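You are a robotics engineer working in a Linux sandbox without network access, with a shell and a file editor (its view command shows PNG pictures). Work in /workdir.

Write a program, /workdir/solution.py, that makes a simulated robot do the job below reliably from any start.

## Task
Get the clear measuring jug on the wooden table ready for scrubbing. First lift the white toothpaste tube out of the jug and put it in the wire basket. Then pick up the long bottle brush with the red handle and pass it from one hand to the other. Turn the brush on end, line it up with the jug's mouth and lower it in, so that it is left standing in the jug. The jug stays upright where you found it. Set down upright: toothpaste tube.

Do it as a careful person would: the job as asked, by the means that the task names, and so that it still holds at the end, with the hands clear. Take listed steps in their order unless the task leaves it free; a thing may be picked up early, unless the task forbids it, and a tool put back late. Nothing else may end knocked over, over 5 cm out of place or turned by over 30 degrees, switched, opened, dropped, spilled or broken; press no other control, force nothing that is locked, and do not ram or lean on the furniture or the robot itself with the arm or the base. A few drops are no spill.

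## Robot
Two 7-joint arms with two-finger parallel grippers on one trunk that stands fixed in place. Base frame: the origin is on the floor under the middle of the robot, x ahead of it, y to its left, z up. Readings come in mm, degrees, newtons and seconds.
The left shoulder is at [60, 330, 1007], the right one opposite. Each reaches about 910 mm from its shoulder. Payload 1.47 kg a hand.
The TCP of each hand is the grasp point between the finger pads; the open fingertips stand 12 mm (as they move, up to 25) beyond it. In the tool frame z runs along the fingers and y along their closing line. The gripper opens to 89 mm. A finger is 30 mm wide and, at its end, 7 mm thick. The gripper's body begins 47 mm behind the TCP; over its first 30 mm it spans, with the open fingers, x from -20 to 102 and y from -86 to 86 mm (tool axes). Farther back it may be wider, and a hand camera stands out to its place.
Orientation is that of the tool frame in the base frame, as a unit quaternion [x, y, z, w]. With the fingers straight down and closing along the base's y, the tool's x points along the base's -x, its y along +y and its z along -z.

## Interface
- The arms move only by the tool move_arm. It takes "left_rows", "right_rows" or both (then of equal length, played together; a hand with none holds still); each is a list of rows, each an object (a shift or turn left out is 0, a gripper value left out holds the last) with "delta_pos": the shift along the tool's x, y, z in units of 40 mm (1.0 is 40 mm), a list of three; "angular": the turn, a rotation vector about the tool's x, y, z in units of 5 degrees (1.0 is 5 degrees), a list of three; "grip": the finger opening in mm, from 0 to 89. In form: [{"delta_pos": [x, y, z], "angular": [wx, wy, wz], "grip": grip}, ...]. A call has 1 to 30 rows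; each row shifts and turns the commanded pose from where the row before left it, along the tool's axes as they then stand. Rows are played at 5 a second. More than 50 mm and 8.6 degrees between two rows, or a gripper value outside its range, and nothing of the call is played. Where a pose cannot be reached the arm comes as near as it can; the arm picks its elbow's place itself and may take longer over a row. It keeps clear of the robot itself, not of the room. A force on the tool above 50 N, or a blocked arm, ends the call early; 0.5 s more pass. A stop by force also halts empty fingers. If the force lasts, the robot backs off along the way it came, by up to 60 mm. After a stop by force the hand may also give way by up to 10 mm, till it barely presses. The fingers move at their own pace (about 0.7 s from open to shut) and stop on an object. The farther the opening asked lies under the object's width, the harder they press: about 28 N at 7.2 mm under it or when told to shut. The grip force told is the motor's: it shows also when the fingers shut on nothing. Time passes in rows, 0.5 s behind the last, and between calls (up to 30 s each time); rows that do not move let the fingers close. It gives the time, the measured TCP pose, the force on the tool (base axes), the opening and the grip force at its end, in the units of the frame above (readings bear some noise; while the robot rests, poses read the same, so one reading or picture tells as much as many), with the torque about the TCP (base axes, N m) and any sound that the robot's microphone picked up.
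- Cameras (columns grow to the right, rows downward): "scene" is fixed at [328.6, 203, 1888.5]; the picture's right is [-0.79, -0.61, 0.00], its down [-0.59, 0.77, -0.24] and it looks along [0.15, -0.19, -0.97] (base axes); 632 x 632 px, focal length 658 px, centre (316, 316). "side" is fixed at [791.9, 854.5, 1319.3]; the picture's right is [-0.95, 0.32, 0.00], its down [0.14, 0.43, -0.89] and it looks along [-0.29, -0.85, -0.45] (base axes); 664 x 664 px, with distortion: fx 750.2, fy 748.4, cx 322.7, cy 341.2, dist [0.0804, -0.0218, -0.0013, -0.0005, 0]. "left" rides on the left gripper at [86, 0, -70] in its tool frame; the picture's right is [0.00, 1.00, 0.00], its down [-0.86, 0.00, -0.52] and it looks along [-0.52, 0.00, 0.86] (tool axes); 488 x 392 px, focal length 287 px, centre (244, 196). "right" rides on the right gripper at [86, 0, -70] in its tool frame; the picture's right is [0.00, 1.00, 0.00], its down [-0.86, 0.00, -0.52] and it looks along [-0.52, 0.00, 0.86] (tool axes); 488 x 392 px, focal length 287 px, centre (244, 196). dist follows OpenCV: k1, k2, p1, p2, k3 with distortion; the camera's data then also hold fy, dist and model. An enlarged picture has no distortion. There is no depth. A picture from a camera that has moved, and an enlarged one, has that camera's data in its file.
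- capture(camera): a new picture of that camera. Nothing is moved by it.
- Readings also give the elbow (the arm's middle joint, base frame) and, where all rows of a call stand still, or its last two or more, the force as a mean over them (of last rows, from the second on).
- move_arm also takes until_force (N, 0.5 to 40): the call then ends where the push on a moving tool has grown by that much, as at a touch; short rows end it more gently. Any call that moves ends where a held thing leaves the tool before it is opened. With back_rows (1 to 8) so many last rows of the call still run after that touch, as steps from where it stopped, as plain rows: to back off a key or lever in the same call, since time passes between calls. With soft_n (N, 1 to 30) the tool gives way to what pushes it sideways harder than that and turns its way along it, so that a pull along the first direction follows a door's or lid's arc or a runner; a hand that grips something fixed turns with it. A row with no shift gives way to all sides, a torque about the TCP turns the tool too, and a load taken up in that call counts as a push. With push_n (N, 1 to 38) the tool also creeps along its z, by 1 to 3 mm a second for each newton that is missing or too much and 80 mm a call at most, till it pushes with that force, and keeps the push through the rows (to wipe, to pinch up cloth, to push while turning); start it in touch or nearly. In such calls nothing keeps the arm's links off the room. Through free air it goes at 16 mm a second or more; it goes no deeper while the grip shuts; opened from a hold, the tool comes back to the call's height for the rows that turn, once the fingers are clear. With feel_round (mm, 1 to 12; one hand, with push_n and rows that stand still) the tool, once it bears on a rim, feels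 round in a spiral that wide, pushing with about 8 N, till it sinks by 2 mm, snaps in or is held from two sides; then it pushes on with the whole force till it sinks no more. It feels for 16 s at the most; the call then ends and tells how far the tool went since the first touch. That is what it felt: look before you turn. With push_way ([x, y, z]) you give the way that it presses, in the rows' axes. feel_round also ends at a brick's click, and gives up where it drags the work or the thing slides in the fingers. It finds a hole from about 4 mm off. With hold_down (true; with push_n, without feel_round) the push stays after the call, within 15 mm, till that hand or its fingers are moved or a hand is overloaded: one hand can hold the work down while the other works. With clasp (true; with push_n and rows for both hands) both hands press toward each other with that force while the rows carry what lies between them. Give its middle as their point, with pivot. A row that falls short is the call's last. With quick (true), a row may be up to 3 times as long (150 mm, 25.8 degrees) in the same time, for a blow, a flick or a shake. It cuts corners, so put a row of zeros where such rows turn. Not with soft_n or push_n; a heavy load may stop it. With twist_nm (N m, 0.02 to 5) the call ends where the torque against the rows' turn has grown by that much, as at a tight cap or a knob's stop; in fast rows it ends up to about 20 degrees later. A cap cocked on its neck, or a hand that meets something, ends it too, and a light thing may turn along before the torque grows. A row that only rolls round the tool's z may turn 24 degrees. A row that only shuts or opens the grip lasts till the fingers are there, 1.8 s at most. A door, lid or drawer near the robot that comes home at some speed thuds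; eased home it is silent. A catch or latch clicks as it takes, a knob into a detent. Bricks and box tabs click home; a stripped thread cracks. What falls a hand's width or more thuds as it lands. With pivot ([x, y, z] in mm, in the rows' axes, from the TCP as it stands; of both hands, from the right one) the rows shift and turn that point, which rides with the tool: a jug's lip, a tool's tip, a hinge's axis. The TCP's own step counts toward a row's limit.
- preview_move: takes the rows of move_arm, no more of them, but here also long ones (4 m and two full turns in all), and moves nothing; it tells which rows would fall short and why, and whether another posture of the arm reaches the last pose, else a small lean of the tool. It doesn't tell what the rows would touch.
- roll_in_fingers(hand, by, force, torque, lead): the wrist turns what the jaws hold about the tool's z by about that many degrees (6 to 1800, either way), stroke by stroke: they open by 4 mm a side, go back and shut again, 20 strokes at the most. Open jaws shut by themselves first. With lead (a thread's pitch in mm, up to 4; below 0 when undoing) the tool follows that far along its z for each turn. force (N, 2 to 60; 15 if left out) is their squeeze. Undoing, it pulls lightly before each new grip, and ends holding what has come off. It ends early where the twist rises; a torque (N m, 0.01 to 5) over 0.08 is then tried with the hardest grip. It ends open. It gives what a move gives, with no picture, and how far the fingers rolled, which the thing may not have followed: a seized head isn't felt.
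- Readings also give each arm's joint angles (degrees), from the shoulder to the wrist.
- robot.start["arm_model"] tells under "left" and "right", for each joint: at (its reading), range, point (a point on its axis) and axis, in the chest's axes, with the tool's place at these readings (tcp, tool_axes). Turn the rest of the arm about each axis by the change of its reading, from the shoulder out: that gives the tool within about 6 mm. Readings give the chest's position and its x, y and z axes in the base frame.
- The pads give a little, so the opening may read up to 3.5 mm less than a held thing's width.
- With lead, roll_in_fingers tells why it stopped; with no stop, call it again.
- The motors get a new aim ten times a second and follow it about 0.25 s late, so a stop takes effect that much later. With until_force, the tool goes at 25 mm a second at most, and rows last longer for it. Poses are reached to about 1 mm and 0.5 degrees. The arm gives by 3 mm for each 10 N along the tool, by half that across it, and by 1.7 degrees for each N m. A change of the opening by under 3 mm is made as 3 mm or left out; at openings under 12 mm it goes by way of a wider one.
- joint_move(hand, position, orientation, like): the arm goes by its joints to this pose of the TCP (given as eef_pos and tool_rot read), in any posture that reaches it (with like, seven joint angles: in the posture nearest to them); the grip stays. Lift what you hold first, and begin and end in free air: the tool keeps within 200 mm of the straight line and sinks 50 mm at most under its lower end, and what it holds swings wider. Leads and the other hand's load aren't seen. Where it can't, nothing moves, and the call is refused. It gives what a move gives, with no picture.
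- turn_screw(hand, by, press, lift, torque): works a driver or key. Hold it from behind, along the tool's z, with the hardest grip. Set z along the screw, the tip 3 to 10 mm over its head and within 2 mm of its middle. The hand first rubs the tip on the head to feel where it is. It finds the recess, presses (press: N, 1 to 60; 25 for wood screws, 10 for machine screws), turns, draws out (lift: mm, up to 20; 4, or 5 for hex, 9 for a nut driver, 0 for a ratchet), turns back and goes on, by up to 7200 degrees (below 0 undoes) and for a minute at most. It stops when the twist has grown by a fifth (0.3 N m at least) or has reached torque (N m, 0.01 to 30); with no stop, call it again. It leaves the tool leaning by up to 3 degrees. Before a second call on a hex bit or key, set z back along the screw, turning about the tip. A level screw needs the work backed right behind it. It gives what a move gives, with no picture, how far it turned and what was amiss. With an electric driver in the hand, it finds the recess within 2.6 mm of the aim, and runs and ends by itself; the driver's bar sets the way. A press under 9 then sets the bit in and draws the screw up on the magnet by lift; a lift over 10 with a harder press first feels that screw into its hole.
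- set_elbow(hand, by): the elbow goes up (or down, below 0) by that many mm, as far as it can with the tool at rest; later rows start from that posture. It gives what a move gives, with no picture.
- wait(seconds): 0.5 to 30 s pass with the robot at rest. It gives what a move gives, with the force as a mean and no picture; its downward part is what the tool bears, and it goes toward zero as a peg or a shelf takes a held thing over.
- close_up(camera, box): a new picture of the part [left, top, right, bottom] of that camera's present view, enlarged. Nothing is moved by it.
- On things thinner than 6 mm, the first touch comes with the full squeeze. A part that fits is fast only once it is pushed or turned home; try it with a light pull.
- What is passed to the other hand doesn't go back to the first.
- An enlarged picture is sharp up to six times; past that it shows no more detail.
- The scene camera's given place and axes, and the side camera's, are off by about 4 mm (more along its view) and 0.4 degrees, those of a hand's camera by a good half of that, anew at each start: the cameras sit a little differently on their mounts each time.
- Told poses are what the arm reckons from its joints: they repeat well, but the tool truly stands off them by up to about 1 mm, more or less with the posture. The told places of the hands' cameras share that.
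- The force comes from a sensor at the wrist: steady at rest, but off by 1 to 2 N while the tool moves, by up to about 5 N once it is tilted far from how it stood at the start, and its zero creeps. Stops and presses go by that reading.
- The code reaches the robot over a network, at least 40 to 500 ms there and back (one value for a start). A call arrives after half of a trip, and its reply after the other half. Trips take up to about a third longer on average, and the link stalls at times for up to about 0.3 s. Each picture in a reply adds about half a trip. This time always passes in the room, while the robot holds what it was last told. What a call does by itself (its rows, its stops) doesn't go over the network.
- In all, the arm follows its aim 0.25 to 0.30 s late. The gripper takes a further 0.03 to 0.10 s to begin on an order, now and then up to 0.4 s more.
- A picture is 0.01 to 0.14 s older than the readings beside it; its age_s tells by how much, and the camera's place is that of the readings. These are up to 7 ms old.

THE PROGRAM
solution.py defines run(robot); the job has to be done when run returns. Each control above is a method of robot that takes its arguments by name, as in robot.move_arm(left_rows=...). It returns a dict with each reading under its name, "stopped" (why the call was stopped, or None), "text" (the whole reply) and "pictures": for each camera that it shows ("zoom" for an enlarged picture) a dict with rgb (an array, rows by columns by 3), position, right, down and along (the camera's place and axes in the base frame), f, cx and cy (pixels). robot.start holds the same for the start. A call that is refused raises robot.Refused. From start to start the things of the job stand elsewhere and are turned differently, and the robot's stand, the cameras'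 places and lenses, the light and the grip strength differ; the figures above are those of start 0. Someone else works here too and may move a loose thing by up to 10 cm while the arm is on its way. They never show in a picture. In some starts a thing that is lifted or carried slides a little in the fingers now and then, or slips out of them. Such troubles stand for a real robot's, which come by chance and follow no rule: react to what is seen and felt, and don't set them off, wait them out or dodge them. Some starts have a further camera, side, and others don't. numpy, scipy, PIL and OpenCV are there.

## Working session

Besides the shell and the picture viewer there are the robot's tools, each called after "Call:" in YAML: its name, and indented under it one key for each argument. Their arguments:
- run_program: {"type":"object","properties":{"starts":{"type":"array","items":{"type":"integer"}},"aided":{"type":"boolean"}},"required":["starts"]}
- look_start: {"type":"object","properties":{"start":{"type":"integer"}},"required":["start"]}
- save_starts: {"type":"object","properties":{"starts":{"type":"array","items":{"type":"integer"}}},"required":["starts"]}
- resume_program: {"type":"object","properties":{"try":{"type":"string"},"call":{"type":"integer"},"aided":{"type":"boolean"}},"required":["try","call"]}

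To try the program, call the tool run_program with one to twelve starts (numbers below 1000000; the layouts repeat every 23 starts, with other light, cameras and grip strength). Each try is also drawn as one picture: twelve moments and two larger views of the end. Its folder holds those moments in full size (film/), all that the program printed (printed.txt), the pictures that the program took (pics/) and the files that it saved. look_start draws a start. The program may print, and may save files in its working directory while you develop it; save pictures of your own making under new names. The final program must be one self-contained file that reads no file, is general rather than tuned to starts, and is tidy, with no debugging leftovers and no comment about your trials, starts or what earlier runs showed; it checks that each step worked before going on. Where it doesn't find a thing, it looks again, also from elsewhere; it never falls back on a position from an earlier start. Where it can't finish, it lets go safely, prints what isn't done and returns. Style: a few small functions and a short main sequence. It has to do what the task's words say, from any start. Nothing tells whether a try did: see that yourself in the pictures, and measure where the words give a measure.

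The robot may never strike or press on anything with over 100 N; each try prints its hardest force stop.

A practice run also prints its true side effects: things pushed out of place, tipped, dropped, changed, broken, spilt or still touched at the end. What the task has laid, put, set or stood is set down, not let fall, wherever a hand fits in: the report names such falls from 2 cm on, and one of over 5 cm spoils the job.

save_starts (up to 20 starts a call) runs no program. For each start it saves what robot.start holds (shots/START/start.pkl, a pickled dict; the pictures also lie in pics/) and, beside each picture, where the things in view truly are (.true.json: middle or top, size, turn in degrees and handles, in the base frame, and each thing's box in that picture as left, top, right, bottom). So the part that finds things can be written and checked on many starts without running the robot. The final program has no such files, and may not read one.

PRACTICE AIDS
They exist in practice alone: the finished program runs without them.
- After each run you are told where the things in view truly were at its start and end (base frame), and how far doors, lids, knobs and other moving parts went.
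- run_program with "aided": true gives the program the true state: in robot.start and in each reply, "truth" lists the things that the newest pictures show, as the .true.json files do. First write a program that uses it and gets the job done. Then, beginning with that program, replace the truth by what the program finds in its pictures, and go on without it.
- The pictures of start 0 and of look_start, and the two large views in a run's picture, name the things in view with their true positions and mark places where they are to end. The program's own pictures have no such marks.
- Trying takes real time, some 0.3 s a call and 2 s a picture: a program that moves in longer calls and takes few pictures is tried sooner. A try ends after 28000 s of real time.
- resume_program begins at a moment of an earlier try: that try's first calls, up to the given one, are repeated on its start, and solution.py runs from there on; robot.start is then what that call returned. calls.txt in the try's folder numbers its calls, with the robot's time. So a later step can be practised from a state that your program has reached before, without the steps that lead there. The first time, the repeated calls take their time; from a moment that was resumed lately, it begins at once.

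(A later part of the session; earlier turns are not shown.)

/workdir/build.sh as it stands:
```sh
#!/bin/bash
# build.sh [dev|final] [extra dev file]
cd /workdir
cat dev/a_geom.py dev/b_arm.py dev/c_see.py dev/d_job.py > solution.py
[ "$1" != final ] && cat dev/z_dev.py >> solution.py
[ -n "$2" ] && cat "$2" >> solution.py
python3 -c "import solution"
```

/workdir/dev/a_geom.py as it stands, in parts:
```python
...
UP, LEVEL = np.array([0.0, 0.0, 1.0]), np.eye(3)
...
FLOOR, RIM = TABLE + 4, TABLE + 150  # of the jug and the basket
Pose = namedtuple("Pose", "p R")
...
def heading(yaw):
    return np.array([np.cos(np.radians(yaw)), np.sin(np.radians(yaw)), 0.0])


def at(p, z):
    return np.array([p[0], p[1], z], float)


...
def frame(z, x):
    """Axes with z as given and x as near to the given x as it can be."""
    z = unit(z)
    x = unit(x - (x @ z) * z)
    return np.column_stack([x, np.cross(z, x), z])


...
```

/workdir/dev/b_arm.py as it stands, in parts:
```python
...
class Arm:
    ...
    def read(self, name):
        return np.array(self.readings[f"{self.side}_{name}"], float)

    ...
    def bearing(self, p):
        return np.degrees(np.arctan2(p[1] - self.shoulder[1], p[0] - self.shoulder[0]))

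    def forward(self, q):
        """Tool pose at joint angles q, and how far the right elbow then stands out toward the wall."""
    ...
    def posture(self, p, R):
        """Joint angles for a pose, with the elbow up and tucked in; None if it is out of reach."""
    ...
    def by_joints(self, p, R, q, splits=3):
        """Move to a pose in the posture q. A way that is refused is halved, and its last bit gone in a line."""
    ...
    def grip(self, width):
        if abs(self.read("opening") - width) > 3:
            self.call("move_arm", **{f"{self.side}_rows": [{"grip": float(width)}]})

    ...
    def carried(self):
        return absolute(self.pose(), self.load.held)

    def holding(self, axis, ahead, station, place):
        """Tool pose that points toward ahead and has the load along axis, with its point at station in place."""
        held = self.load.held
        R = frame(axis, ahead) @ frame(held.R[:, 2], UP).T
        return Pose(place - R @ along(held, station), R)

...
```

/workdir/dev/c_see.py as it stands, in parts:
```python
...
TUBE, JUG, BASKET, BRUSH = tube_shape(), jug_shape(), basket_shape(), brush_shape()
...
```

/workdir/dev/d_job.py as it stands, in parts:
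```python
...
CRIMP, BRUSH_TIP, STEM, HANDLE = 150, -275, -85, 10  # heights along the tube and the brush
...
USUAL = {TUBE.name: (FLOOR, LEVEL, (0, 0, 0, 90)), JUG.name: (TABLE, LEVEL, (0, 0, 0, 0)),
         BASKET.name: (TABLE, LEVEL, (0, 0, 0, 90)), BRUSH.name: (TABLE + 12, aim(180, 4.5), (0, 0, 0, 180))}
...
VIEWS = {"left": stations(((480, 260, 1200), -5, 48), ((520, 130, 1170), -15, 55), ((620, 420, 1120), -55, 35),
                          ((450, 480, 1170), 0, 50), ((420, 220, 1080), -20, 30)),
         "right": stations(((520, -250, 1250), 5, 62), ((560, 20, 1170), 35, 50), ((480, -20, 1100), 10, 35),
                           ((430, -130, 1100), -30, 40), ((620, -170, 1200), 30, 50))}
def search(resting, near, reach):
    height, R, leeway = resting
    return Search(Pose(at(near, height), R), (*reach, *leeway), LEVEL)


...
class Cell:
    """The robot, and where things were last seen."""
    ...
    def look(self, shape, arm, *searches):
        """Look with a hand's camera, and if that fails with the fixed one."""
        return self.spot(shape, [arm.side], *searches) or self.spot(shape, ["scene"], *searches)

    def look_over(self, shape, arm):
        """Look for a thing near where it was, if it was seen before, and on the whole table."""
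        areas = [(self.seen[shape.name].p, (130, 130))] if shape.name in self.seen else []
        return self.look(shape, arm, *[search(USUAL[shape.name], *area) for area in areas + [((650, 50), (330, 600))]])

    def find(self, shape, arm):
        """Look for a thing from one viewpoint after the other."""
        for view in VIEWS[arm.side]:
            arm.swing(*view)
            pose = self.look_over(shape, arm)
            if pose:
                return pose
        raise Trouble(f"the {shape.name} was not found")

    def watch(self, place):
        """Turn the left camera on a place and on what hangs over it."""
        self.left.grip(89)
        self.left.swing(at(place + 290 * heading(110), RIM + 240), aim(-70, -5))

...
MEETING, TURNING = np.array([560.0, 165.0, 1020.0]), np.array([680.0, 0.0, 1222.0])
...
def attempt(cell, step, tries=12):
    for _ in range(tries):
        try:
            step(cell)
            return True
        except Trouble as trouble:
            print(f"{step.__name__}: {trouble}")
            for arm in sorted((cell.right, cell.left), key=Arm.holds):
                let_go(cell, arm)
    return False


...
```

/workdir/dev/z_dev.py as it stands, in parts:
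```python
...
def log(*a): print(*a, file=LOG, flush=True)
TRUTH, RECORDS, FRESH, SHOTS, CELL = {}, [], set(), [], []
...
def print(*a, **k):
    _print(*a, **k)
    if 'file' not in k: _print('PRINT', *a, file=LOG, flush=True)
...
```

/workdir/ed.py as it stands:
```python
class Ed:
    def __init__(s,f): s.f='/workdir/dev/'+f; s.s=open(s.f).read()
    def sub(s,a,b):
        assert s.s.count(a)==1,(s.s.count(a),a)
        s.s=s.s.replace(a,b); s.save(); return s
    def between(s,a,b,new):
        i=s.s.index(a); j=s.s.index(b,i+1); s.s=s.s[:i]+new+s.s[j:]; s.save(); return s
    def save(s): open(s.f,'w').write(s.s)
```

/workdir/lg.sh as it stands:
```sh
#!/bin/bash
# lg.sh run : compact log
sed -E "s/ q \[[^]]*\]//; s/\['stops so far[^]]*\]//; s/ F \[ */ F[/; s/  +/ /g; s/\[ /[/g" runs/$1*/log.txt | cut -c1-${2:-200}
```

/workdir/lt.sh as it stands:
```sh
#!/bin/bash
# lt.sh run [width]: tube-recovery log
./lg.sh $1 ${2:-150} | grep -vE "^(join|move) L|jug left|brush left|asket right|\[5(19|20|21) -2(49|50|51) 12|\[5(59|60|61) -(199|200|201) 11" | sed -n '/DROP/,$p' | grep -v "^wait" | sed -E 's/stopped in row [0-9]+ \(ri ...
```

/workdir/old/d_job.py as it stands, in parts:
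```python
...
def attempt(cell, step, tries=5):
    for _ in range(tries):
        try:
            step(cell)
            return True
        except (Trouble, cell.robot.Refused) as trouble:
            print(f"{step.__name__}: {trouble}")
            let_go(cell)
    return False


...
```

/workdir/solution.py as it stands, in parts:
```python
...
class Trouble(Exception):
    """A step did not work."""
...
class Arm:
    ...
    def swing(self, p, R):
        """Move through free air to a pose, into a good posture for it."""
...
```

View /workdir/runs/027_start21/film.png

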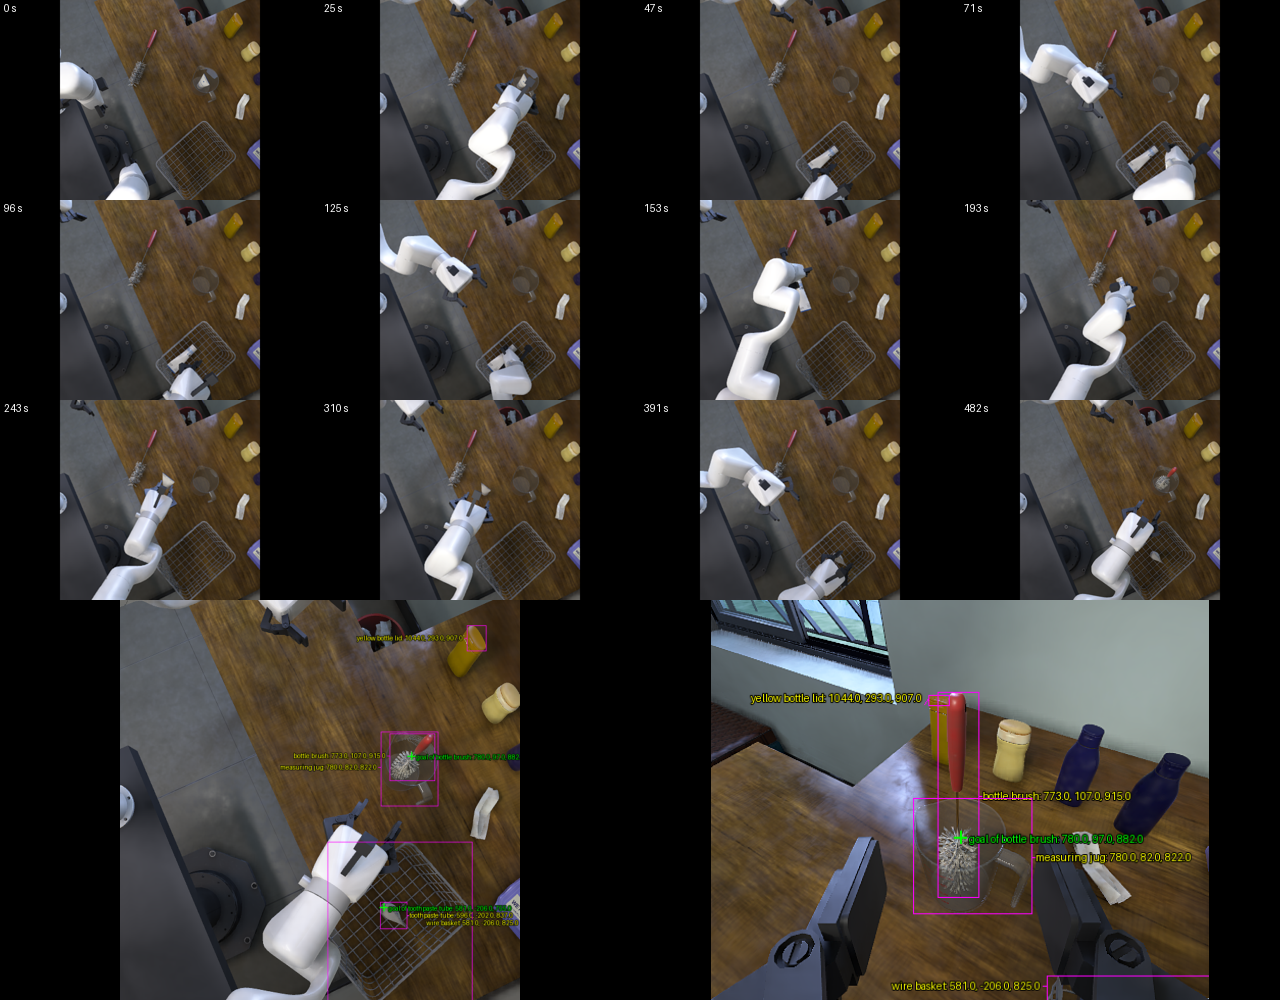

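```bash
cd /workdir && cat > e_2.py <<'EOF'
from ed import Ed
d = Ed('d_job.py')
d.between('    def look_over(self', '    def watch(self', '''    def find(self, shape, arm):
        """Look from one viewpoint after the other: where the thing was, if it was seen, and on the whole table."""
        areas = [(self.seen[shape.name].p, (130, 130))] if shape.name in self.seen else []
        searches = [search(USUAL[shape.name], *area) for area in areas + [((650, 50), (330, 600))]]
        for view in VIEWS[arm.side]:
            arm.swing(*view)
            pose = self.look(shape, arm, *searches)
            if pose:
                return pose
        raise Trouble(f"the {shape.name} was not found")

''')
d.sub('except Trouble as trouble:', 'except (Trouble, cell.robot.Refused) as trouble:')
EOF
python3 e_2.py && ./build.sh final && awk 'length>120' solution.py && wc solution.py && python3 -m pyflakes solution.py
```

```text
  869  5194 40149 solution.py
python3.13: No module named pyflakes
```

Call:
run_program:
  starts: [100,101,102,103,104,105]

```text
start 100: the program ran to its end; ended at 166 s after 90 calls; force stops 0; side effects: none; picture: runs/028_start100/film.png
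truly, at the start (base frame, mm): toothpaste tube middle [730.0, 2.0, 836.0], turned -90.0 degrees; basket top [506.0, -266.0, 755.0], turned 94.0 degrees; bottle brush middle [475.0, 255.0, 782.0], turned -100.0 degrees; measuring jug middle [730.0, -13.0, 822.0], turned -90.0 degrees; wire basket middle [506.0, -266.0, 825.0], turned 94.0 degrees
truly, at the end (base frame, mm): toothpaste tube middle [548.0, -266.0, 837.0], turned -81.0 degrees; basket top [506.0, -266.0, 755.0], turned 94.0 degrees; bottle brush middle [726.0, 13.0, 915.0], turned -64.0 degrees; measuring jug middle [730.0, -13.0, 822.0], turned -90.0 degrees; wire basket middle [506.0, -266.0, 825.0], turned 94.0 degrees; yellow bottle lid middle [994.0, 197.0, 907.0], turned to -0.0 degrees (shut 0.0, open 150.0)
truly, parts that move: cream bottle lid turns from 0 (shut) to 150 (open) degrees: -0 at the start, -0 to -0 on the way, -0 at the end; yellow bottle lid turns from 0 (shut) to 150 (open) degrees: -0 at the start, -0 to -0 on the way, -0 at the end; navy bottle lid turns from 0 (shut) to 150 (open) degrees: -0 at the start, -0 to -0 on the way, -0 at the end; navy bottle lid turns from 0 (shut) to 150 (open) degrees: -0 at the start, -0 to -0 on the way, -0 at the end; navy bottle lid turns from 0 (shut) to 150 (open) degrees: -0 at the start, -0 to -0 on the way, -0 at the end
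Done.

start 101: the program ran to its end; ended at 153 s after 99 calls; force stops 0; side effects: none; picture: runs/028_start101/film.png
truly, at the start (base frame, mm): toothpaste tube middle [780.0, 71.0, 836.0], turned -90.0 degrees; basket top [620.0, -336.0, 755.0], turned -107.0 degrees; bottle brush middle [620.0, 190.0, 782.0], turned 89.0 degrees; measuring jug middle [780.0, 56.0, 822.0], turned -90.0 degrees
truly, at the end (base frame, mm): toothpaste tube middle [666.0, -336.0, 837.0], turned -92.0 degrees; basket top [620.0, -336.0, 755.0], turned -107.0 degrees; bottle brush middle [778.0, 74.0, 916.0], turned -94.0 degrees; measuring jug middle [780.0, 56.0, 822.0], turned -90.0 degrees; wire basket middle [620.0, -336.0, 825.0], turned -107.0 degrees; yellow bottle lid middle [1044.0, 266.0, 907.0], turned to -0.0 degrees (shut 0.0, open 150.0)
truly, parts that move: navy bottle lid turns from 0 (shut) to 150 (open) degrees: -0 at the start, -0 to -0 on the way, -0 at the end; navy bottle lid turns from 0 (shut) to 150 (open) degrees: -0 at the start, -0 to -0 on the way, -0 at the end; cream bottle lid turns from 0 (shut) to 150 (open) degrees: -0 at the start, -0 to -0 on the way, -0 at the end; yellow bottle lid turns from 0 (shut) to 150 (open) degrees: -0 at the start, -0 to -0 on the way, -0 at the end; navy bottle lid turns from 0 (shut) to 150 (open) degrees: -0 at the start, -0 to -0 on the way, -0 at the end
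Done.

start 102: the program ran to its end; ended at 176 s after 97 calls; force stops 0; side effects: none; picture: runs/028_start102/film.png
truly, at the start (base frame, mm): toothpaste tube middle [730.0, 74.0, 836.0], turned -90.0 degrees; basket top [509.0, -226.0, 755.0], turned 82.0 degrees; bottle brush middle [466.0, 155.0, 782.0], turned -94.0 degrees; measuring jug middle [730.0, 59.0, 822.0], turned -90.0 degrees; wire basket middle [509.0, -226.0, 825.0], turned 82.0 degrees
truly, at the end (base frame, mm): toothpaste tube middle [539.0, -218.0, 837.0], turned -76.0 degrees; basket top [509.0, -226.0, 755.0], turned 82.0 degrees; bottle brush middle [732.0, 83.0, 915.0], turned -59.0 degrees; measuring jug middle [730.0, 59.0, 822.0], turned -90.0 degrees; wire basket middle [509.0, -226.0, 825.0], turned 82.0 degrees; yellow bottle lid middle [994.0, 270.0, 907.0], turned to -0.0 degrees (shut 0.0, open 150.0)
truly, parts that move: yellow bottle lid turns from 0 (shut) to 150 (open) degrees: -0 at the start, -0 to -0 on the way, -0 at the end; navy bottle lid turns from 0 (shut) to 150 (open) degrees: -0 at the start, -0 to -0 on the way, -0 at the end; navy bottle lid turns from 0 (shut) to 150 (open) degrees: -0 at the start, -0 to -0 on the way, -0 at the end; cream bottle lid turns from 0 (shut) to 150 (open) degrees: -0 at the start, -0 to -0 on the way, -0 at the end; navy bottle lid turns from 0 (shut) to 150 (open) degrees: -0 at the start, -0 to -0 on the way, -0 at the end
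Done.

start 103: the program ran to its end; ended at 136 s after 91 calls; force stops 0; side effects: none; picture: runs/028_start103/film.png
truly, at the start (base frame, mm): toothpaste tube middle [730.0, 9.0, 836.0], turned -90.0 degrees; basket top [583.0, -437.0, 755.0], turned 157.0 degrees; bottle brush middle [524.0, 228.0, 782.0], turned 48.0 degrees; measuring jug middle [730.0, -6.0, 822.0], turned -90.0 degrees
truly, at the end (base frame, mm): toothpaste tube middle [582.0, -434.0, 837.0], turned -100.0 degrees; basket top [583.0, -437.0, 755.0], turned 157.0 degrees; bottle brush middle [730.0, 18.0, 915.0], turned -63.0 degrees; measuring jug middle [730.0, -6.0, 822.0], turned -90.0 degrees; yellow bottle lid middle [994.0, 204.0, 907.0], turned to -0.0 degrees (shut 0.0, open 150.0)
truly, parts that move: navy bottle lid turns from 0 (shut) to 150 (open) degrees: -0 at the start, -0 to -0 on the way, -0 at the end; navy bottle lid turns from 0 (shut) to 150 (open) degrees: -0 at the start, -0 to -0 on the way, -0 at the end; cream bottle lid turns from 0 (shut) to 150 (open) degrees: -0 at the start, -0 to -0 on the way, -0 at the end; yellow bottle lid turns from 0 (shut) to 150 (open) degrees: -0 at the start, -0 to -0 on the way, -0 at the end; navy bottle lid turns from 0 (shut) to 150 (open) degrees: -0 at the start, -0 to -0 on the way, -0 at the end
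Done.

start 104: the program ran to its end; ended at 143 s after 91 calls; force stops 0; side effects: none; picture: runs/028_start104/film.png
truly, at the start (base frame, mm): toothpaste tube middle [730.0, 93.0, 836.0], turned -90.0 degrees; basket top [572.0, -363.0, 755.0], turned -38.0 degrees; bottle brush middle [575.0, 143.0, 782.0], turned -88.0 degrees; measuring jug middle [730.0, 78.0, 822.0], turned -90.0 degrees
truly, at the end (base frame, mm): toothpaste tube middle [573.0, -356.0, 837.0], turned -92.0 degrees; basket top [572.0, -363.0, 755.0], turned -38.0 degrees; bottle brush middle [728.0, 106.0, 915.0], turned -70.0 degrees; measuring jug middle [730.0, 78.0, 822.0], turned -90.0 degrees; yellow bottle lid middle [994.0, 289.0, 907.0], turned to -0.0 degrees (shut 0.0, open 150.0)
truly, parts that move: navy bottle lid turns from 0 (shut) to 150 (open) degrees: -0 at the start, -0 to -0 on the way, -0 at the end; navy bottle lid turns from 0 (shut) to 150 (open) degrees: -0 at the start, -0 to -0 on the way, -0 at the end; cream bottle lid turns from 0 (shut) to 150 (open) degrees: -0 at the start, -0 to -0 on the way, -0 at the end; yellow bottle lid turns from 0 (shut) to 150 (open) degrees: -0 at the start, -0 to -0 on the way, -0 at the end; navy bottle lid turns from 0 (shut) to 150 (open) degrees: -0 at the start, -0 to -0 on the way, -0 at the end
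Done.

start 105: the program ran to its end; ended at 146 s after 90 calls; force stops 0; side effects: none; picture: runs/028_start105/film.png
truly, at the start (base frame, mm): toothpaste tube middle [730.0, 185.0, 836.0], turned -90.0 degrees; basket top [535.0, -164.0, 755.0], turned -126.0 degrees; bottle brush middle [592.0, 326.0, 782.0], turned -177.0 degrees; measuring jug middle [730.0, 170.0, 822.0], turned -90.0 degrees; wire basket middle [535.0, -164.0, 825.0], turned -126.0 degrees
truly, at the end (base frame, mm): toothpaste tube middle [546.0, -172.0, 837.0], turned -73.0 degrees; basket top [535.0, -164.0, 755.0], turned -126.0 degrees; bottle brush middle [726.0, 189.0, 915.0], turned -54.0 degrees; measuring jug middle [730.0, 170.0, 822.0], turned -90.0 degrees; wire basket middle [535.0, -164.0, 825.0], turned -126.0 degrees; yellow bottle lid middle [994.0, 381.0, 907.0], turned to -0.0 degrees (shut 0.0, open 150.0)
truly, parts that move: navy bottle lid turns from 0 (shut) to 150 (open) degrees: -0 at the start, -0 to -0 on the way, -0 at the end; navy bottle lid turns from 0 (shut) to 150 (open) degrees: -0 at the start, -0 to -0 on the way, -0 at the end; cream bottle lid turns from 0 (shut) to 150 (open) degrees: -0 at the start, -0 to -0 on the way, -0 at the end; yellow bottle lid turns from 0 (shut) to 150 (open) degrees: -0 at the start, -0 to -0 on the way, -0 at the end; navy bottle lid turns from 0 (shut) to 150 (open) degrees: -0 at the start, -0 to -0 on the way, -0 at the end
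Done.
```

```bash
cd /workdir && cp solution.py old/solution_028_ok.py && ls runs/028_start101 runs/028_start101/film && cat runs/028_start101/calls.txt | cut -c1-140 | tail -40
```

```text
runs/028_start101:
calls.txt
film
film.png
pics
printed.txt
solution.py

runs/028_start101/film:
00_0s.png
01_12s.png
02_26s.png
03_42s.png
04_55s.png
05_66s.png
06_84s.png
07_96s.png
08_110s.png
09_124s.png
10_139s.png
11_153s.png
60 90.7 s capture
61 91.9 s move_arm
62 93.6 s joint_move
63 93.8 s capture
64 96.0 s move_arm
65 96.1 s capture
66 99.1 s move_arm
67 100.5 s move_arm
68 103.4 s move_arm
69 105.3 s move_arm
70 106.9 s joint_move
71 109.7 s joint_move
72 109.9 s capture
73 111.6 s move_arm
74 113.3 s move_arm
75 114.6 s move_arm
76 115.9 s move_arm
77 117.6 s move_arm
78 119.7 s joint_move
79 121.1 s joint_move
80 123.8 s joint_move
81 125.9 s move_arm
82 127.2 s move_arm
83 129.5 s joint_move
84 129.6 s capture
85 130.0 s close_up
86 130.3 s capture
87 130.6 s close_up
88 131.9 s wait
89 138.6 s move_arm
90 143.2 s move_arm
91 144.3 s wait
92 145.7 s move_arm
93 147.4 s move_arm
94 148.9 s joint_move
95 150.0 s joint_move
96 150.1 s capture
97 150.3 s capture
98 152.3 s close_up
99 152.6 s close_up
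```

View /workdir/runs/028_start101/film.png

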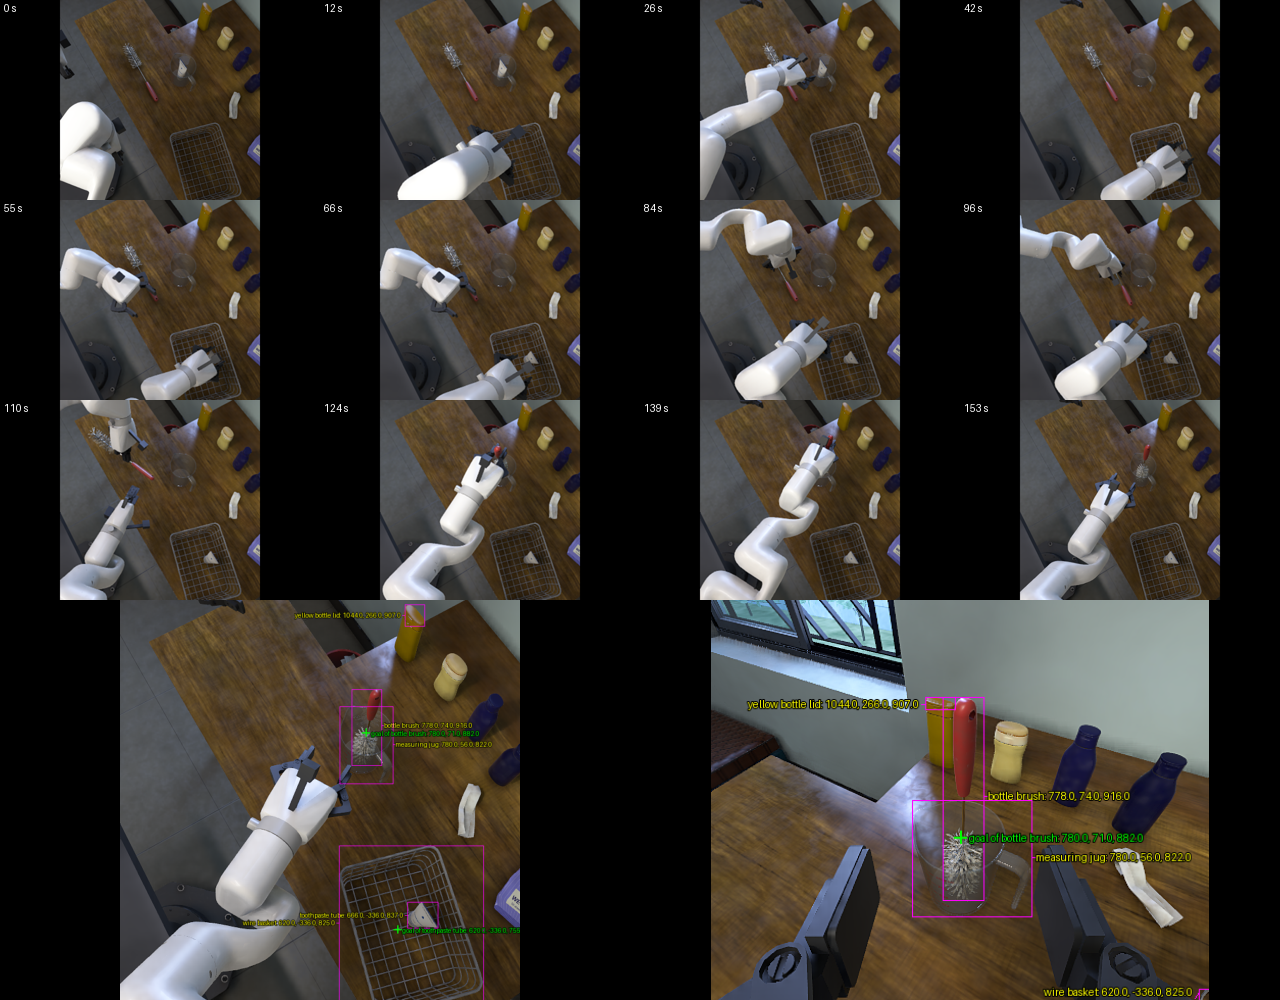

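```bash
cd /workdir && grep -h "slipped out" runs/*/printed.txt | sort | uniq -c; grep -l "brush slipped out of the right" runs/*/printed.txt; cat > dev/x4.py <<'EOF'
import os
_turn = turn_on_end
DONE = []
def turn_on_end(arm):
    if DONE: return _turn(arm)
    DONE.append(1)
    rng = np.random.default_rng(int.from_bytes(os.urandom(4), 'little'))
    cell = CELL[0]; jug = cell.seen[JUG.name]
    yaw = arm.bearing(TURNING)
    goals = [lambda: Pose(TURNING, frame(heading(yaw), heading(yaw - 90))), lambda: Pose(TURNING, frame(heading(yaw), UP)),
             lambda: arm.holding(UP, heading(arm.bearing(jug.p)), BRUSH_TIP, at(jug.p, RIM + 30))]
    k, s = rng.choice(KS), rng.uniform(0.05, 1)
    for g in goals[:k]: arm.swing(*g())
    q0, q1 = arm.read('joint angles'), arm.posture(*goals[k]())
    q = q0 + s * (q1 - q0)
    arm.by_joints(*arm.forward(q)[0], q)
    print('DROP', k, '%.2f' % s, arm.pose().p.round())
    arm.grip(89)
    cell.seen[BRUSH.name] = arm.carried(); arm.load = None
    raise Trouble('test drop')
KS = [0, 0, 1, 2]
_init = Cell.__init__
def init(s, r): _init(s, r); CELL.append(s)
Cell.__init__ = init
EOF
./build.sh dev dev/x4.py
```

```text
      7 move_brush: the brush slipped out of the left hand
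     18 move_tube: the toothpaste tube slipped out of the right hand
```

Call:
run_program:
  starts: [106,107,108,109,110,111]
  aided: true

```text
start 106: the program ran to its end; ended at 186 s after 127 calls; force stops 0; side effects: none; picture: runs/029_start106/film.png
truly, at the start (base frame, mm): toothpaste tube middle [730.0, 93.0, 836.0], turned -90.0 degrees; basket top [653.0, -263.0, 755.0], turned 93.0 degrees; bottle brush middle [560.0, 198.0, 782.0], turned 85.0 degrees; measuring jug middle [730.0, 78.0, 822.0], turned -90.0 degrees
truly, at the end (base frame, mm): toothpaste tube middle [702.0, -263.0, 837.0], turned -82.0 degrees; basket top [653.0, -263.0, 755.0], turned 93.0 degrees; bottle brush middle [733.0, 88.0, 916.0], turned 138.0 degrees; measuring jug middle [730.0, 78.0, 822.0], turned -90.0 degrees; wire basket middle [653.0, -263.0, 825.0], turned 93.0 degrees; yellow bottle lid middle [994.0, 289.0, 907.0], turned to -0.0 degrees (shut 0.0, open 150.0)
truly, parts that move: navy bottle lid turns from 0 (shut) to 150 (open) degrees: -0 at the start, -0 to -0 on the way, -0 at the end; navy bottle lid turns from 0 (shut) to 150 (open) degrees: -0 at the start, -0 to -0 on the way, -0 at the end; cream bottle lid turns from 0 (shut) to 150 (open) degrees: -0 at the start, -0 to -0 on the way, -0 at the end; yellow bottle lid turns from 0 (shut) to 150 (open) degrees: -0 at the start, -0 to -0 on the way, -0 at the end; navy bottle lid turns from 0 (shut) to 150 (open) degrees: -0 at the start, -0 to -0 on the way, -0 at the end
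DROP 0 0.43 [ 637.   51. 1103.]
move_brush: test drop
Done.

start 107: the program ran to its end; ended at 182 s after 123 calls; force stops 0; side effects: none; picture: runs/029_start107/film.png
truly, at the start (base frame, mm): toothpaste tube middle [730.0, 58.0, 836.0], turned -90.0 degrees; basket top [551.0, -227.0, 755.0], turned -2.0 degrees; bottle brush middle [683.0, 281.0, 782.0], turned -10.0 degrees; measuring jug middle [730.0, 43.0, 822.0], turned -90.0 degrees; wire basket middle [551.0, -227.0, 825.0], turned -2.0 degrees
truly, at the end (base frame, mm): toothpaste tube middle [564.0, -213.0, 837.0], turned -77.0 degrees; basket top [551.0, -227.0, 755.0], turned -2.0 degrees; bottle brush middle [727.0, 64.0, 915.0], turned -46.0 degrees; measuring jug middle [730.0, 43.0, 822.0], turned -90.0 degrees; wire basket middle [551.0, -227.0, 825.0], turned -2.0 degrees; yellow bottle lid middle [994.0, 254.0, 907.0], turned to -0.0 degrees (shut 0.0, open 150.0)
truly, parts that move: navy bottle lid turns from 0 (shut) to 150 (open) degrees: -0 at the start, -0 to -0 on the way, -0 at the end; navy bottle lid turns from 0 (shut) to 150 (open) degrees: -0 at the start, -0 to -0 on the way, -0 at the end; yellow bottle lid turns from 0 (shut) to 150 (open) degrees: -0 at the start, -0 to -0 on the way, -0 at the end; cream bottle lid turns from 0 (shut) to 150 (open) degrees: -0 at the start, -0 to -0 on the way, -0 at the end; navy bottle lid turns from 0 (shut) to 150 (open) degrees: -0 at the start, -0 to -0 on the way, -0 at the end
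DROP 0 0.73 [ 662.   25. 1165.]
move_brush: test drop
Done.

start 108: the program ran to its end; ended at 196 s after 127 calls; force stops 0; side effects: none; picture: runs/029_start108/film.png
truly, at the start (base frame, mm): toothpaste tube middle [730.0, 32.0, 836.0], turned -90.0 degrees; basket top [601.0, -350.0, 755.0], turned 179.0 degrees; bottle brush middle [622.0, 354.0, 782.0], turned 81.0 degrees; measuring jug middle [730.0, 17.0, 822.0], turned -90.0 degrees
truly, at the end (base frame, mm): toothpaste tube middle [607.0, -350.0, 837.0], turned -92.0 degrees; basket top [601.0, -350.0, 755.0], turned 179.0 degrees; bottle brush middle [717.0, 25.0, 915.0], turned 15.0 degrees; measuring jug middle [730.0, 17.0, 822.0], turned -90.0 degrees; wire basket middle [601.0, -350.0, 825.0], turned 179.0 degrees; yellow bottle lid middle [994.0, 227.0, 907.0], turned to -0.0 degrees (shut 0.0, open 150.0)
truly, parts that move: navy bottle lid turns from 0 (shut) to 150 (open) degrees: -0 at the start, -0 to -0 on the way, -0 at the end; navy bottle lid turns from 0 (shut) to 150 (open) degrees: -0 at the start, -0 to -0 on the way, -0 at the end; cream bottle lid turns from 0 (shut) to 150 (open) degrees: -0 at the start, -0 to -0 on the way, -0 at the end; yellow bottle lid turns from 0 (shut) to 150 (open) degrees: -0 at the start, -0 to -0 on the way, -0 at the end; navy bottle lid turns from 0 (shut) to 150 (open) degrees: -0 at the start, -0 to -0 on the way, -0 at the end
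DROP 0 0.92 [ 675.   10. 1204.]
move_brush: test drop
Done.

start 109: the program ran to its end; ended at 645 s after 472 calls; force stops 0; side effects: bottle brush on the floor; picture: runs/029_start109/film.png
truly, at the start (base frame, mm): toothpaste tube middle [780.0, -13.0, 836.0], turned -90.0 degrees; basket top [650.0, -402.0, 755.0], turned 8.0 degrees; bottle brush middle [677.0, 269.0, 782.0], turned 27.0 degrees; measuring jug middle [780.0, -28.0, 822.0], turned -90.0 degrees
truly, at the end (base frame, mm): toothpaste tube middle [646.0, -402.0, 837.0], turned -93.0 degrees; basket top [650.0, -402.0, 755.0], turned 8.0 degrees; bottle brush middle [262.0, -318.0, 30.0], turned 72.0 degrees; measuring jug middle [780.0, -28.0, 822.0], turned -90.0 degrees; wire basket middle [650.0, -402.0, 825.0], turned 8.0 degrees
truly, parts that move: navy bottle lid turns from 0 (shut) to 150 (open) degrees: -0 at the start, -0 to -0 on the way, -0 at the end; navy bottle lid turns from 0 (shut) to 150 (open) degrees: -0 at the start, -0 to -0 on the way, -0 at the end; cream bottle lid turns from 0 (shut) to 150 (open) degrees: -0 at the start, -0 to -0 on the way, -0 at the end; yellow bottle lid turns from 0 (shut) to 150 (open) degrees: -0 at the start, -0 to -0 on the way, -0 at the end; navy bottle lid turns from 0 (shut) to 150 (open) degrees: -0 at the start, -0 to -0 on the way, -0 at the end
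move_brush: the brush slipped out of the left hand
move_brush: the brush slipped out of the left hand
DROP 0 0.28 [ 621.   61. 1075.]
move_brush: test drop
move_brush: the brush was not found
move_brush: the brush was not found
move_brush: the brush was not found
move_brush: the brush was not found
move_brush: the brush was not found
move_brush: the brush was not found
move_brush: the brush was not found
move_brush: the brush was not found
move_brush: the brush was not found
Not done: the brush is not standing in the jug.

start 110: the program ran to its end; ended at 478 s after 286 calls; force stops 0; side effects: none; picture: runs/029_start110/film.png
truly, at the start (base frame, mm): toothpaste tube middle [730.0, 123.0, 836.0], turned -90.0 degrees; basket top [577.0, -270.0, 755.0], turned 116.0 degrees; bottle brush middle [590.0, 357.0, 782.0], turned 81.0 degrees; measuring jug middle [730.0, 108.0, 822.0], turned -90.0 degrees; wire basket middle [577.0, -270.0, 825.0], turned 116.0 degrees
truly, at the end (base frame, mm): toothpaste tube middle [607.0, -257.0, 837.0], turned -84.0 degrees; basket top [577.0, -270.0, 755.0], turned 116.0 degrees; bottle brush middle [565.0, 295.0, 772.0], turned 179.0 degrees; measuring jug middle [732.0, 108.0, 822.0], turned -91.0 degrees; wire basket middle [577.0, -270.0, 825.0], turned 116.0 degrees
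truly, parts that move: navy bottle lid turns from 0 (shut) to 150 (open) degrees: -0 at the start, -0 to -0 on the way, -0 at the end; navy bottle lid turns from 0 (shut) to 150 (open) degrees: -0 at the start, -0 to -0 on the way, -0 at the end; cream bottle lid turns from 0 (shut) to 150 (open) degrees: -0 at the start, -0 to -0 on the way, -0 at the end; yellow bottle lid turns from 0 (shut) to 150 (open) degrees: -0 at the start, -0 to -0 on the way, -0 at the end; navy bottle lid turns from 0 (shut) to 150 (open) degrees: -0 at the start, -0 to -0 on the way, -0 at the end
DROP 0 0.70 [ 660.   31. 1159.]
move_brush: test drop
move_brush: the right hand finds no room to take or put the thing as it is
move_brush: the right hand finds no room to take or put the thing as it is
move_brush: the right hand finds no room to take or put the thing as it is
move_brush: the right hand finds no room to take or put the thing as it is
move_brush: the right hand finds no room to take or put the thing as it is
move_brush: the right hand finds no room to take or put the thing as it is
move_brush: the right hand finds no room to take or put the thing as it is
move_brush: the right hand finds no room to take or put the thing as it is
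move_brush: the right hand finds no room to take or put the thing as it is
move_brush: the right hand finds no room to take or put the thing as it is
move_brush: the right hand finds no room to take or put the thing as it is
Not done: the brush is not standing in the jug.

start 111: the program ran to its end; ended at 415 s after 286 calls; force stops 0; side effects: none; picture: runs/029_start111/film.png
truly, at the start (base frame, mm): toothpaste tube middle [730.0, 132.0, 836.0], turned -90.0 degrees; basket top [558.0, -243.0, 755.0], turned -135.0 degrees; bottle brush middle [507.0, 210.0, 782.0], turned 78.0 degrees; measuring jug middle [730.0, 117.0, 822.0], turned -90.0 degrees
truly, at the end (base frame, mm): toothpaste tube middle [567.0, -249.0, 837.0], turned -82.0 degrees; basket top [558.0, -243.0, 755.0], turned -135.0 degrees; bottle brush middle [465.0, 285.0, 782.0], turned -85.0 degrees; measuring jug middle [730.0, 117.0, 822.0], turned -90.0 degrees; wire basket middle [558.0, -243.0, 825.0], turned -135.0 degrees
truly, parts that move: navy bottle lid turns from 0 (shut) to 150 (open) degrees: -0 at the start, -0 to -0 on the way, -0 at the end; navy bottle lid turns from 0 (shut) to 150 (open) degrees: -0 at the start, -0 to -0 on the way, -0 at the end; cream bottle lid turns from 0 (shut) to 150 (open) degrees: -0 at the start, -0 to -0 on the way, -0 at the end; yellow bottle lid turns from 0 (shut) to 150 (open) degrees: -0 at the start, -0 to -0 on the way, -0 at the end; navy bottle lid turns from 0 (shut) to 150 (open) degrees: -0 at the start, -0 to -0 on the way, -0 at the end
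move_brush: the brush slipped out of the left hand
DROP 0 0.82 [ 669.   18. 1186.]
move_brush: test drop
move_brush: the right hand finds no room to take or put the thing as it is
move_brush: the right hand finds no room to take or put the thing as it is
move_brush: the right hand finds no room to take or put the thing as it is
move_brush: the right hand finds no room to take or put the thing as it is
move_brush: the right hand finds no room to take or put the thing as it is
move_brush: the right hand finds no room to take or put the thing as it is
move_brush: the right hand finds no room to take or put the thing as it is
move_brush: the right hand finds no room to take or put the thing as it is
move_brush: the right hand finds no room to take or put the thing as it is
move_brush: the right hand finds no room to take or put the thing as it is
Not done: the brush is not standing in the jug.
```

```bash
cd /workdir && for s in 110 111; do echo == $s; ./lt.sh 029_start$s 130 | head -16; done; echo; ./lt.sh 029_start106 130 | head -40
```

```text
== 110
PRINT DROP 0 0.70 [660. 31. 1159.]
move R t124 [660 30 1160] y31 p3 F[-0.4 -0.1 -0.6] op 88.8 0.1 ['heard: thud, thud']
PRINT move_brush: test drop
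move R t126 [600 -5 1163] y31 p3 F[-0.2 -0.3 -0.8] op 88.8 0.0 
join R t139 [572 19 1100] y34 p15 F[-0.4 -0.2 -0.3] op 88.8 0.0 
SPOT#17 brush right t154 0.27/0.29/0.29 NONE p [651 -62 762] tilt 94 (true 94) err [-27 -374 -2] 17deg
SPOT#18 brush scene t154 0.25/0.77/0.82 ok p [675 322 762] tilt 94 (true 94) err [-3 10 -2] 5deg
PRINT move_brush: the right hand finds no room to take or put the thing as it is
move R t160 [488 -253 1311] y5 p62 F[0.2 -0.3 -0.3] op 88.8 0.1 
join R t172 [572 19 1100] y34 p15 F[-0.1 -0.2 -0.5] op 88.8 0.1 
SPOT#21 brush right t184 0.11/0.31/0.27 NONE p [833 -389 762] tilt 94 (true 94) err [155 -701 -2] 49deg
SPOT#22 brush scene t184 0.77/0.77/0.82 ok p [675 322 762] tilt 94 (true 94) err [-3 10 -2] 5deg
PRINT move_brush: the right hand finds no room to take or put the thing as it is
move R t191 [488 -252 1311] y5 p62 F[0.2 -0.3 -0.4] op 88.8 0.0 
join R t202 [572 19 1100] y34 p15 F[-0.1 -0.3 -0.5] op 88.8 0.1 
SPOT#25 brush right t215 0.09/0.30/0.30 NONE p [849 -402 762] tilt 94 (true 94) err [171 -714 -2] 18deg
== 111
PRINT DROP 0 0.82 [669. 18. 1186.]
move R t140 [669 17 1186] y29 p2 F[0.6 0. -0.5] op 88.8 0.1 ['heard: thud, thud']
PRINT move_brush: test drop
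move R t142 [608 -17 1188] y29 p2 F[0.7 0. -0.4] op 88.8 0.0 
join R t153 [576 22 1100] y34 p15 F[0.6 0. -0.5] op 88.8 0.0 
SPOT#21 brush right t166 0.31/0.33/0.29 NONE p [557 -17 762] tilt 94 (true 100) err [99 -414 -1] 40deg
SPOT#22 brush scene t166 0.25/0.79/0.91 ok p [453 395 762] tilt 94 (true 100) err [-5 -2 -1] 5deg
PRINT move_brush: the right hand finds no room to take or put the thing as it is
move R t171 [488 -253 1312] y5 p62 F[0.6 0.4 -0.3] op 88.8 0.1 
join R t182 [577 23 1100] y34 p15 F[0.5 0. -0.4] op 88.8 0.1 
SPOT#25 brush right t193 0.25/0.35/0.41 NONE p [721 -232 762] tilt 94 (true 100) err [263 -629 -1] 49deg
SPOT#26 brush scene t193 0.79/0.79/0.91 ok p [453 395 762] tilt 94 (true 100) err [-5 -2 -1] 5deg
PRINT move_brush: the right hand finds no room to take or put the thing as it is
move R t199 [487 -253 1311] y5 p62 F[0.8 0.3 -0.3] op 88.8 0.0 
join R t209 [577 22 1099] y34 p15 F[1. -0.6 -0.6] op 88.8 0.0 
SPOT#29 brush right t220 0.24/0.33/0.40 NONE p [531 -422 762] tilt 94 (true 100) err [73 -819 -1] 130deg

PRINT DROP 0 0.43 [637. 51. 1103.]
move R t113 [637 51 1103] y32 p6 F[-0.4 0. 0.1] op 88.8 0.2 
PRINT move_brush: test drop
move R t115 [578 14 1110] y32 p6 F[-0.3 0.2 0.4] op 88.8 0.0 
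join R t126 [570 -4 1100] y33 p15 F[-0.2 0.1 0. ] op 88.8 0.1 
SPOT#20 brush right t139 0.75/0.80/0.88 ok p [529 -76 762] tilt 94 (true 92) err [1 3 -2] 5deg
CHOSE cost 35 room 23 [525. -2. 787.] z [49.7 43.7 -74.9] x [12.7 -89.1 -43.6] 0.2s
join R t144 [404 -109 970] y41 p49 F[-0.1 -0.1 -0.1] op 88.8 0.0 
move R t145 [404 -109 970] y41 p49 F[-0.4 -0.1 -0.1] op 21.6 0.0 
SPOT#21 brush right t145 0.62/0.62 ok p [528 -74 762] tilt 94 (true 92) err [0 5 -2] 4deg
move R t148 [498 -23 825] y42 p49 F[-0.5 0. 0.5] op 21.6 0.0 
SPOT#22 brush right t148 0.45/0.45 ok p [530 -72 762] tilt 94 (true 92) err [2 7 -2] 4deg
move R t151 [525 2 788] y42 p48 F[-0.1 -0.2 0.5] op 21.6 0.1 
move R t152 [525 2 788] y43 p48 F[-0.3 0. 0.4] op 3.1 25.4 
move R t155 [525 2 998] y42 p48 F[-0.2 -0.1 -0.1] op 3.1 25.2 
join R t158 [680 0 1222] y28 p-0 F[-0.4 0.3 -0.5] op 3.1 24.8 
REFUSED joint_move right [680. 0. 1222.] it found no way there; nothing moved
join R t158 [680 0 1222] y28 p-0 F[-0.4 0.3 -0.5] op 3.1 24.8 
join R t160 [684 15 1222] y29 p1 F[-0.9 0.1 -0.3] op 3.1 25.2 
join R t161 [680 0 1222] y28 p-0 F[-0.6 0.5 -0.8] op 3.1 24.7 
move R t163 [711 84 1131] y32 p25 F[-0.4 -0.3 0.1] op 3.1 25.0 
move R t174 [711 84 1010] y32 p25 F[-0.4 0.2 -0.6] op 3.1 24.6 
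move R t178 [710 84 947] y32 p25 F[-0.1 0.3 0.7] op 3.1 25.3 TOUCH
move R t181 [710 84 948] y32 p26 F[-0.3 0.1 0.4] op 48.4 0.0 
move R t182 [710 83 999] y32 p26 F[-0.1 0.1 0. ] op 48.4 0.1 
join R t184 [571 -6 1101] y32 p15 F[-0.3 0.2 0.1] op 48.4 0.1 
PRINT Done.
```

```bash
cd /workdir && cat > t19.py <<'EOF'
import glob,re
for f in sorted(glob.glob('runs/0[12][0-9]_*/log.txt')):
    L=open(f).read().split('\n'); last={}; out=[]
    for l in L:
        m=re.match(r'(move|join|wait) ([LR]) t(\d+) .* op ([\d.]+) ([-\d.]+)',l)
        if not m: continue
        k,h,t,op,ff=m.groups(); t=int(t); ff=float(ff); op=float(op)
        if 'left the tool' in l and h in last: out.append('%s:SLIP@%ds(%s)'%(h,t-last.pop(h)[0],k))
        elif ff>8 and op>0.5 and h not in last: last[h]=(t,op)
        elif ff<3 and h in last: t0,o=last.pop(h); out.append('%s%.0f:%d'%(h,o,t-t0))
    if any('SLIP' in o for o in out): print(f[5:-8],' '.join(out))
EOF
python3 t19.py
```

```text
021_start4 R:SLIP@20s(move)
023_start12 R:SLIP@2s(move) R56:34 L:SLIP@2s(move) L3:20 R17:45
023_start14 R:SLIP@16s(move)
023_start4 R56:27 L:SLIP@2s(move) L:SLIP@3s(move) L3:14 R21:35
024_start15 R55:9 R:SLIP@2s(move) R55:15 R55:23
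024_start16 R55:8 R39:26 R:SLIP@34s(move) R:SLIP@11s(join)
025_start16 R55:7 R:SLIP@2s(move) R:SLIP@1s(move) R45:20 R:SLIP@13s(move)
025_start19 R:SLIP@2s(move) R55:7 R13:30
025_start21 R:SLIP@1s(move) R:SLIP@1s(move) R56:7
027_start15 R:SLIP@2s(move) R55:26 L:SLIP@7s(join) L3:14 R18:29
027_start19 R55:30 L:SLIP@2s(move) L3:14 R20:34
027_start21 R:SLIP@7s(join) R:SLIP@2s(move) R40:23 R41:17 R:SLIP@1s(move) R:SLIP@1s(move) R56:35 L3:16 R17:34
027_start22 R55:34 L:SLIP@7s(join) L3:15 R22:34
029_start109 R56:24 L:SLIP@1s(move) L:SLIP@1s(move) L3:16 R17:10
029_start111 R56:26 L:SLIP@2s(move) L3:16 R24:12
```

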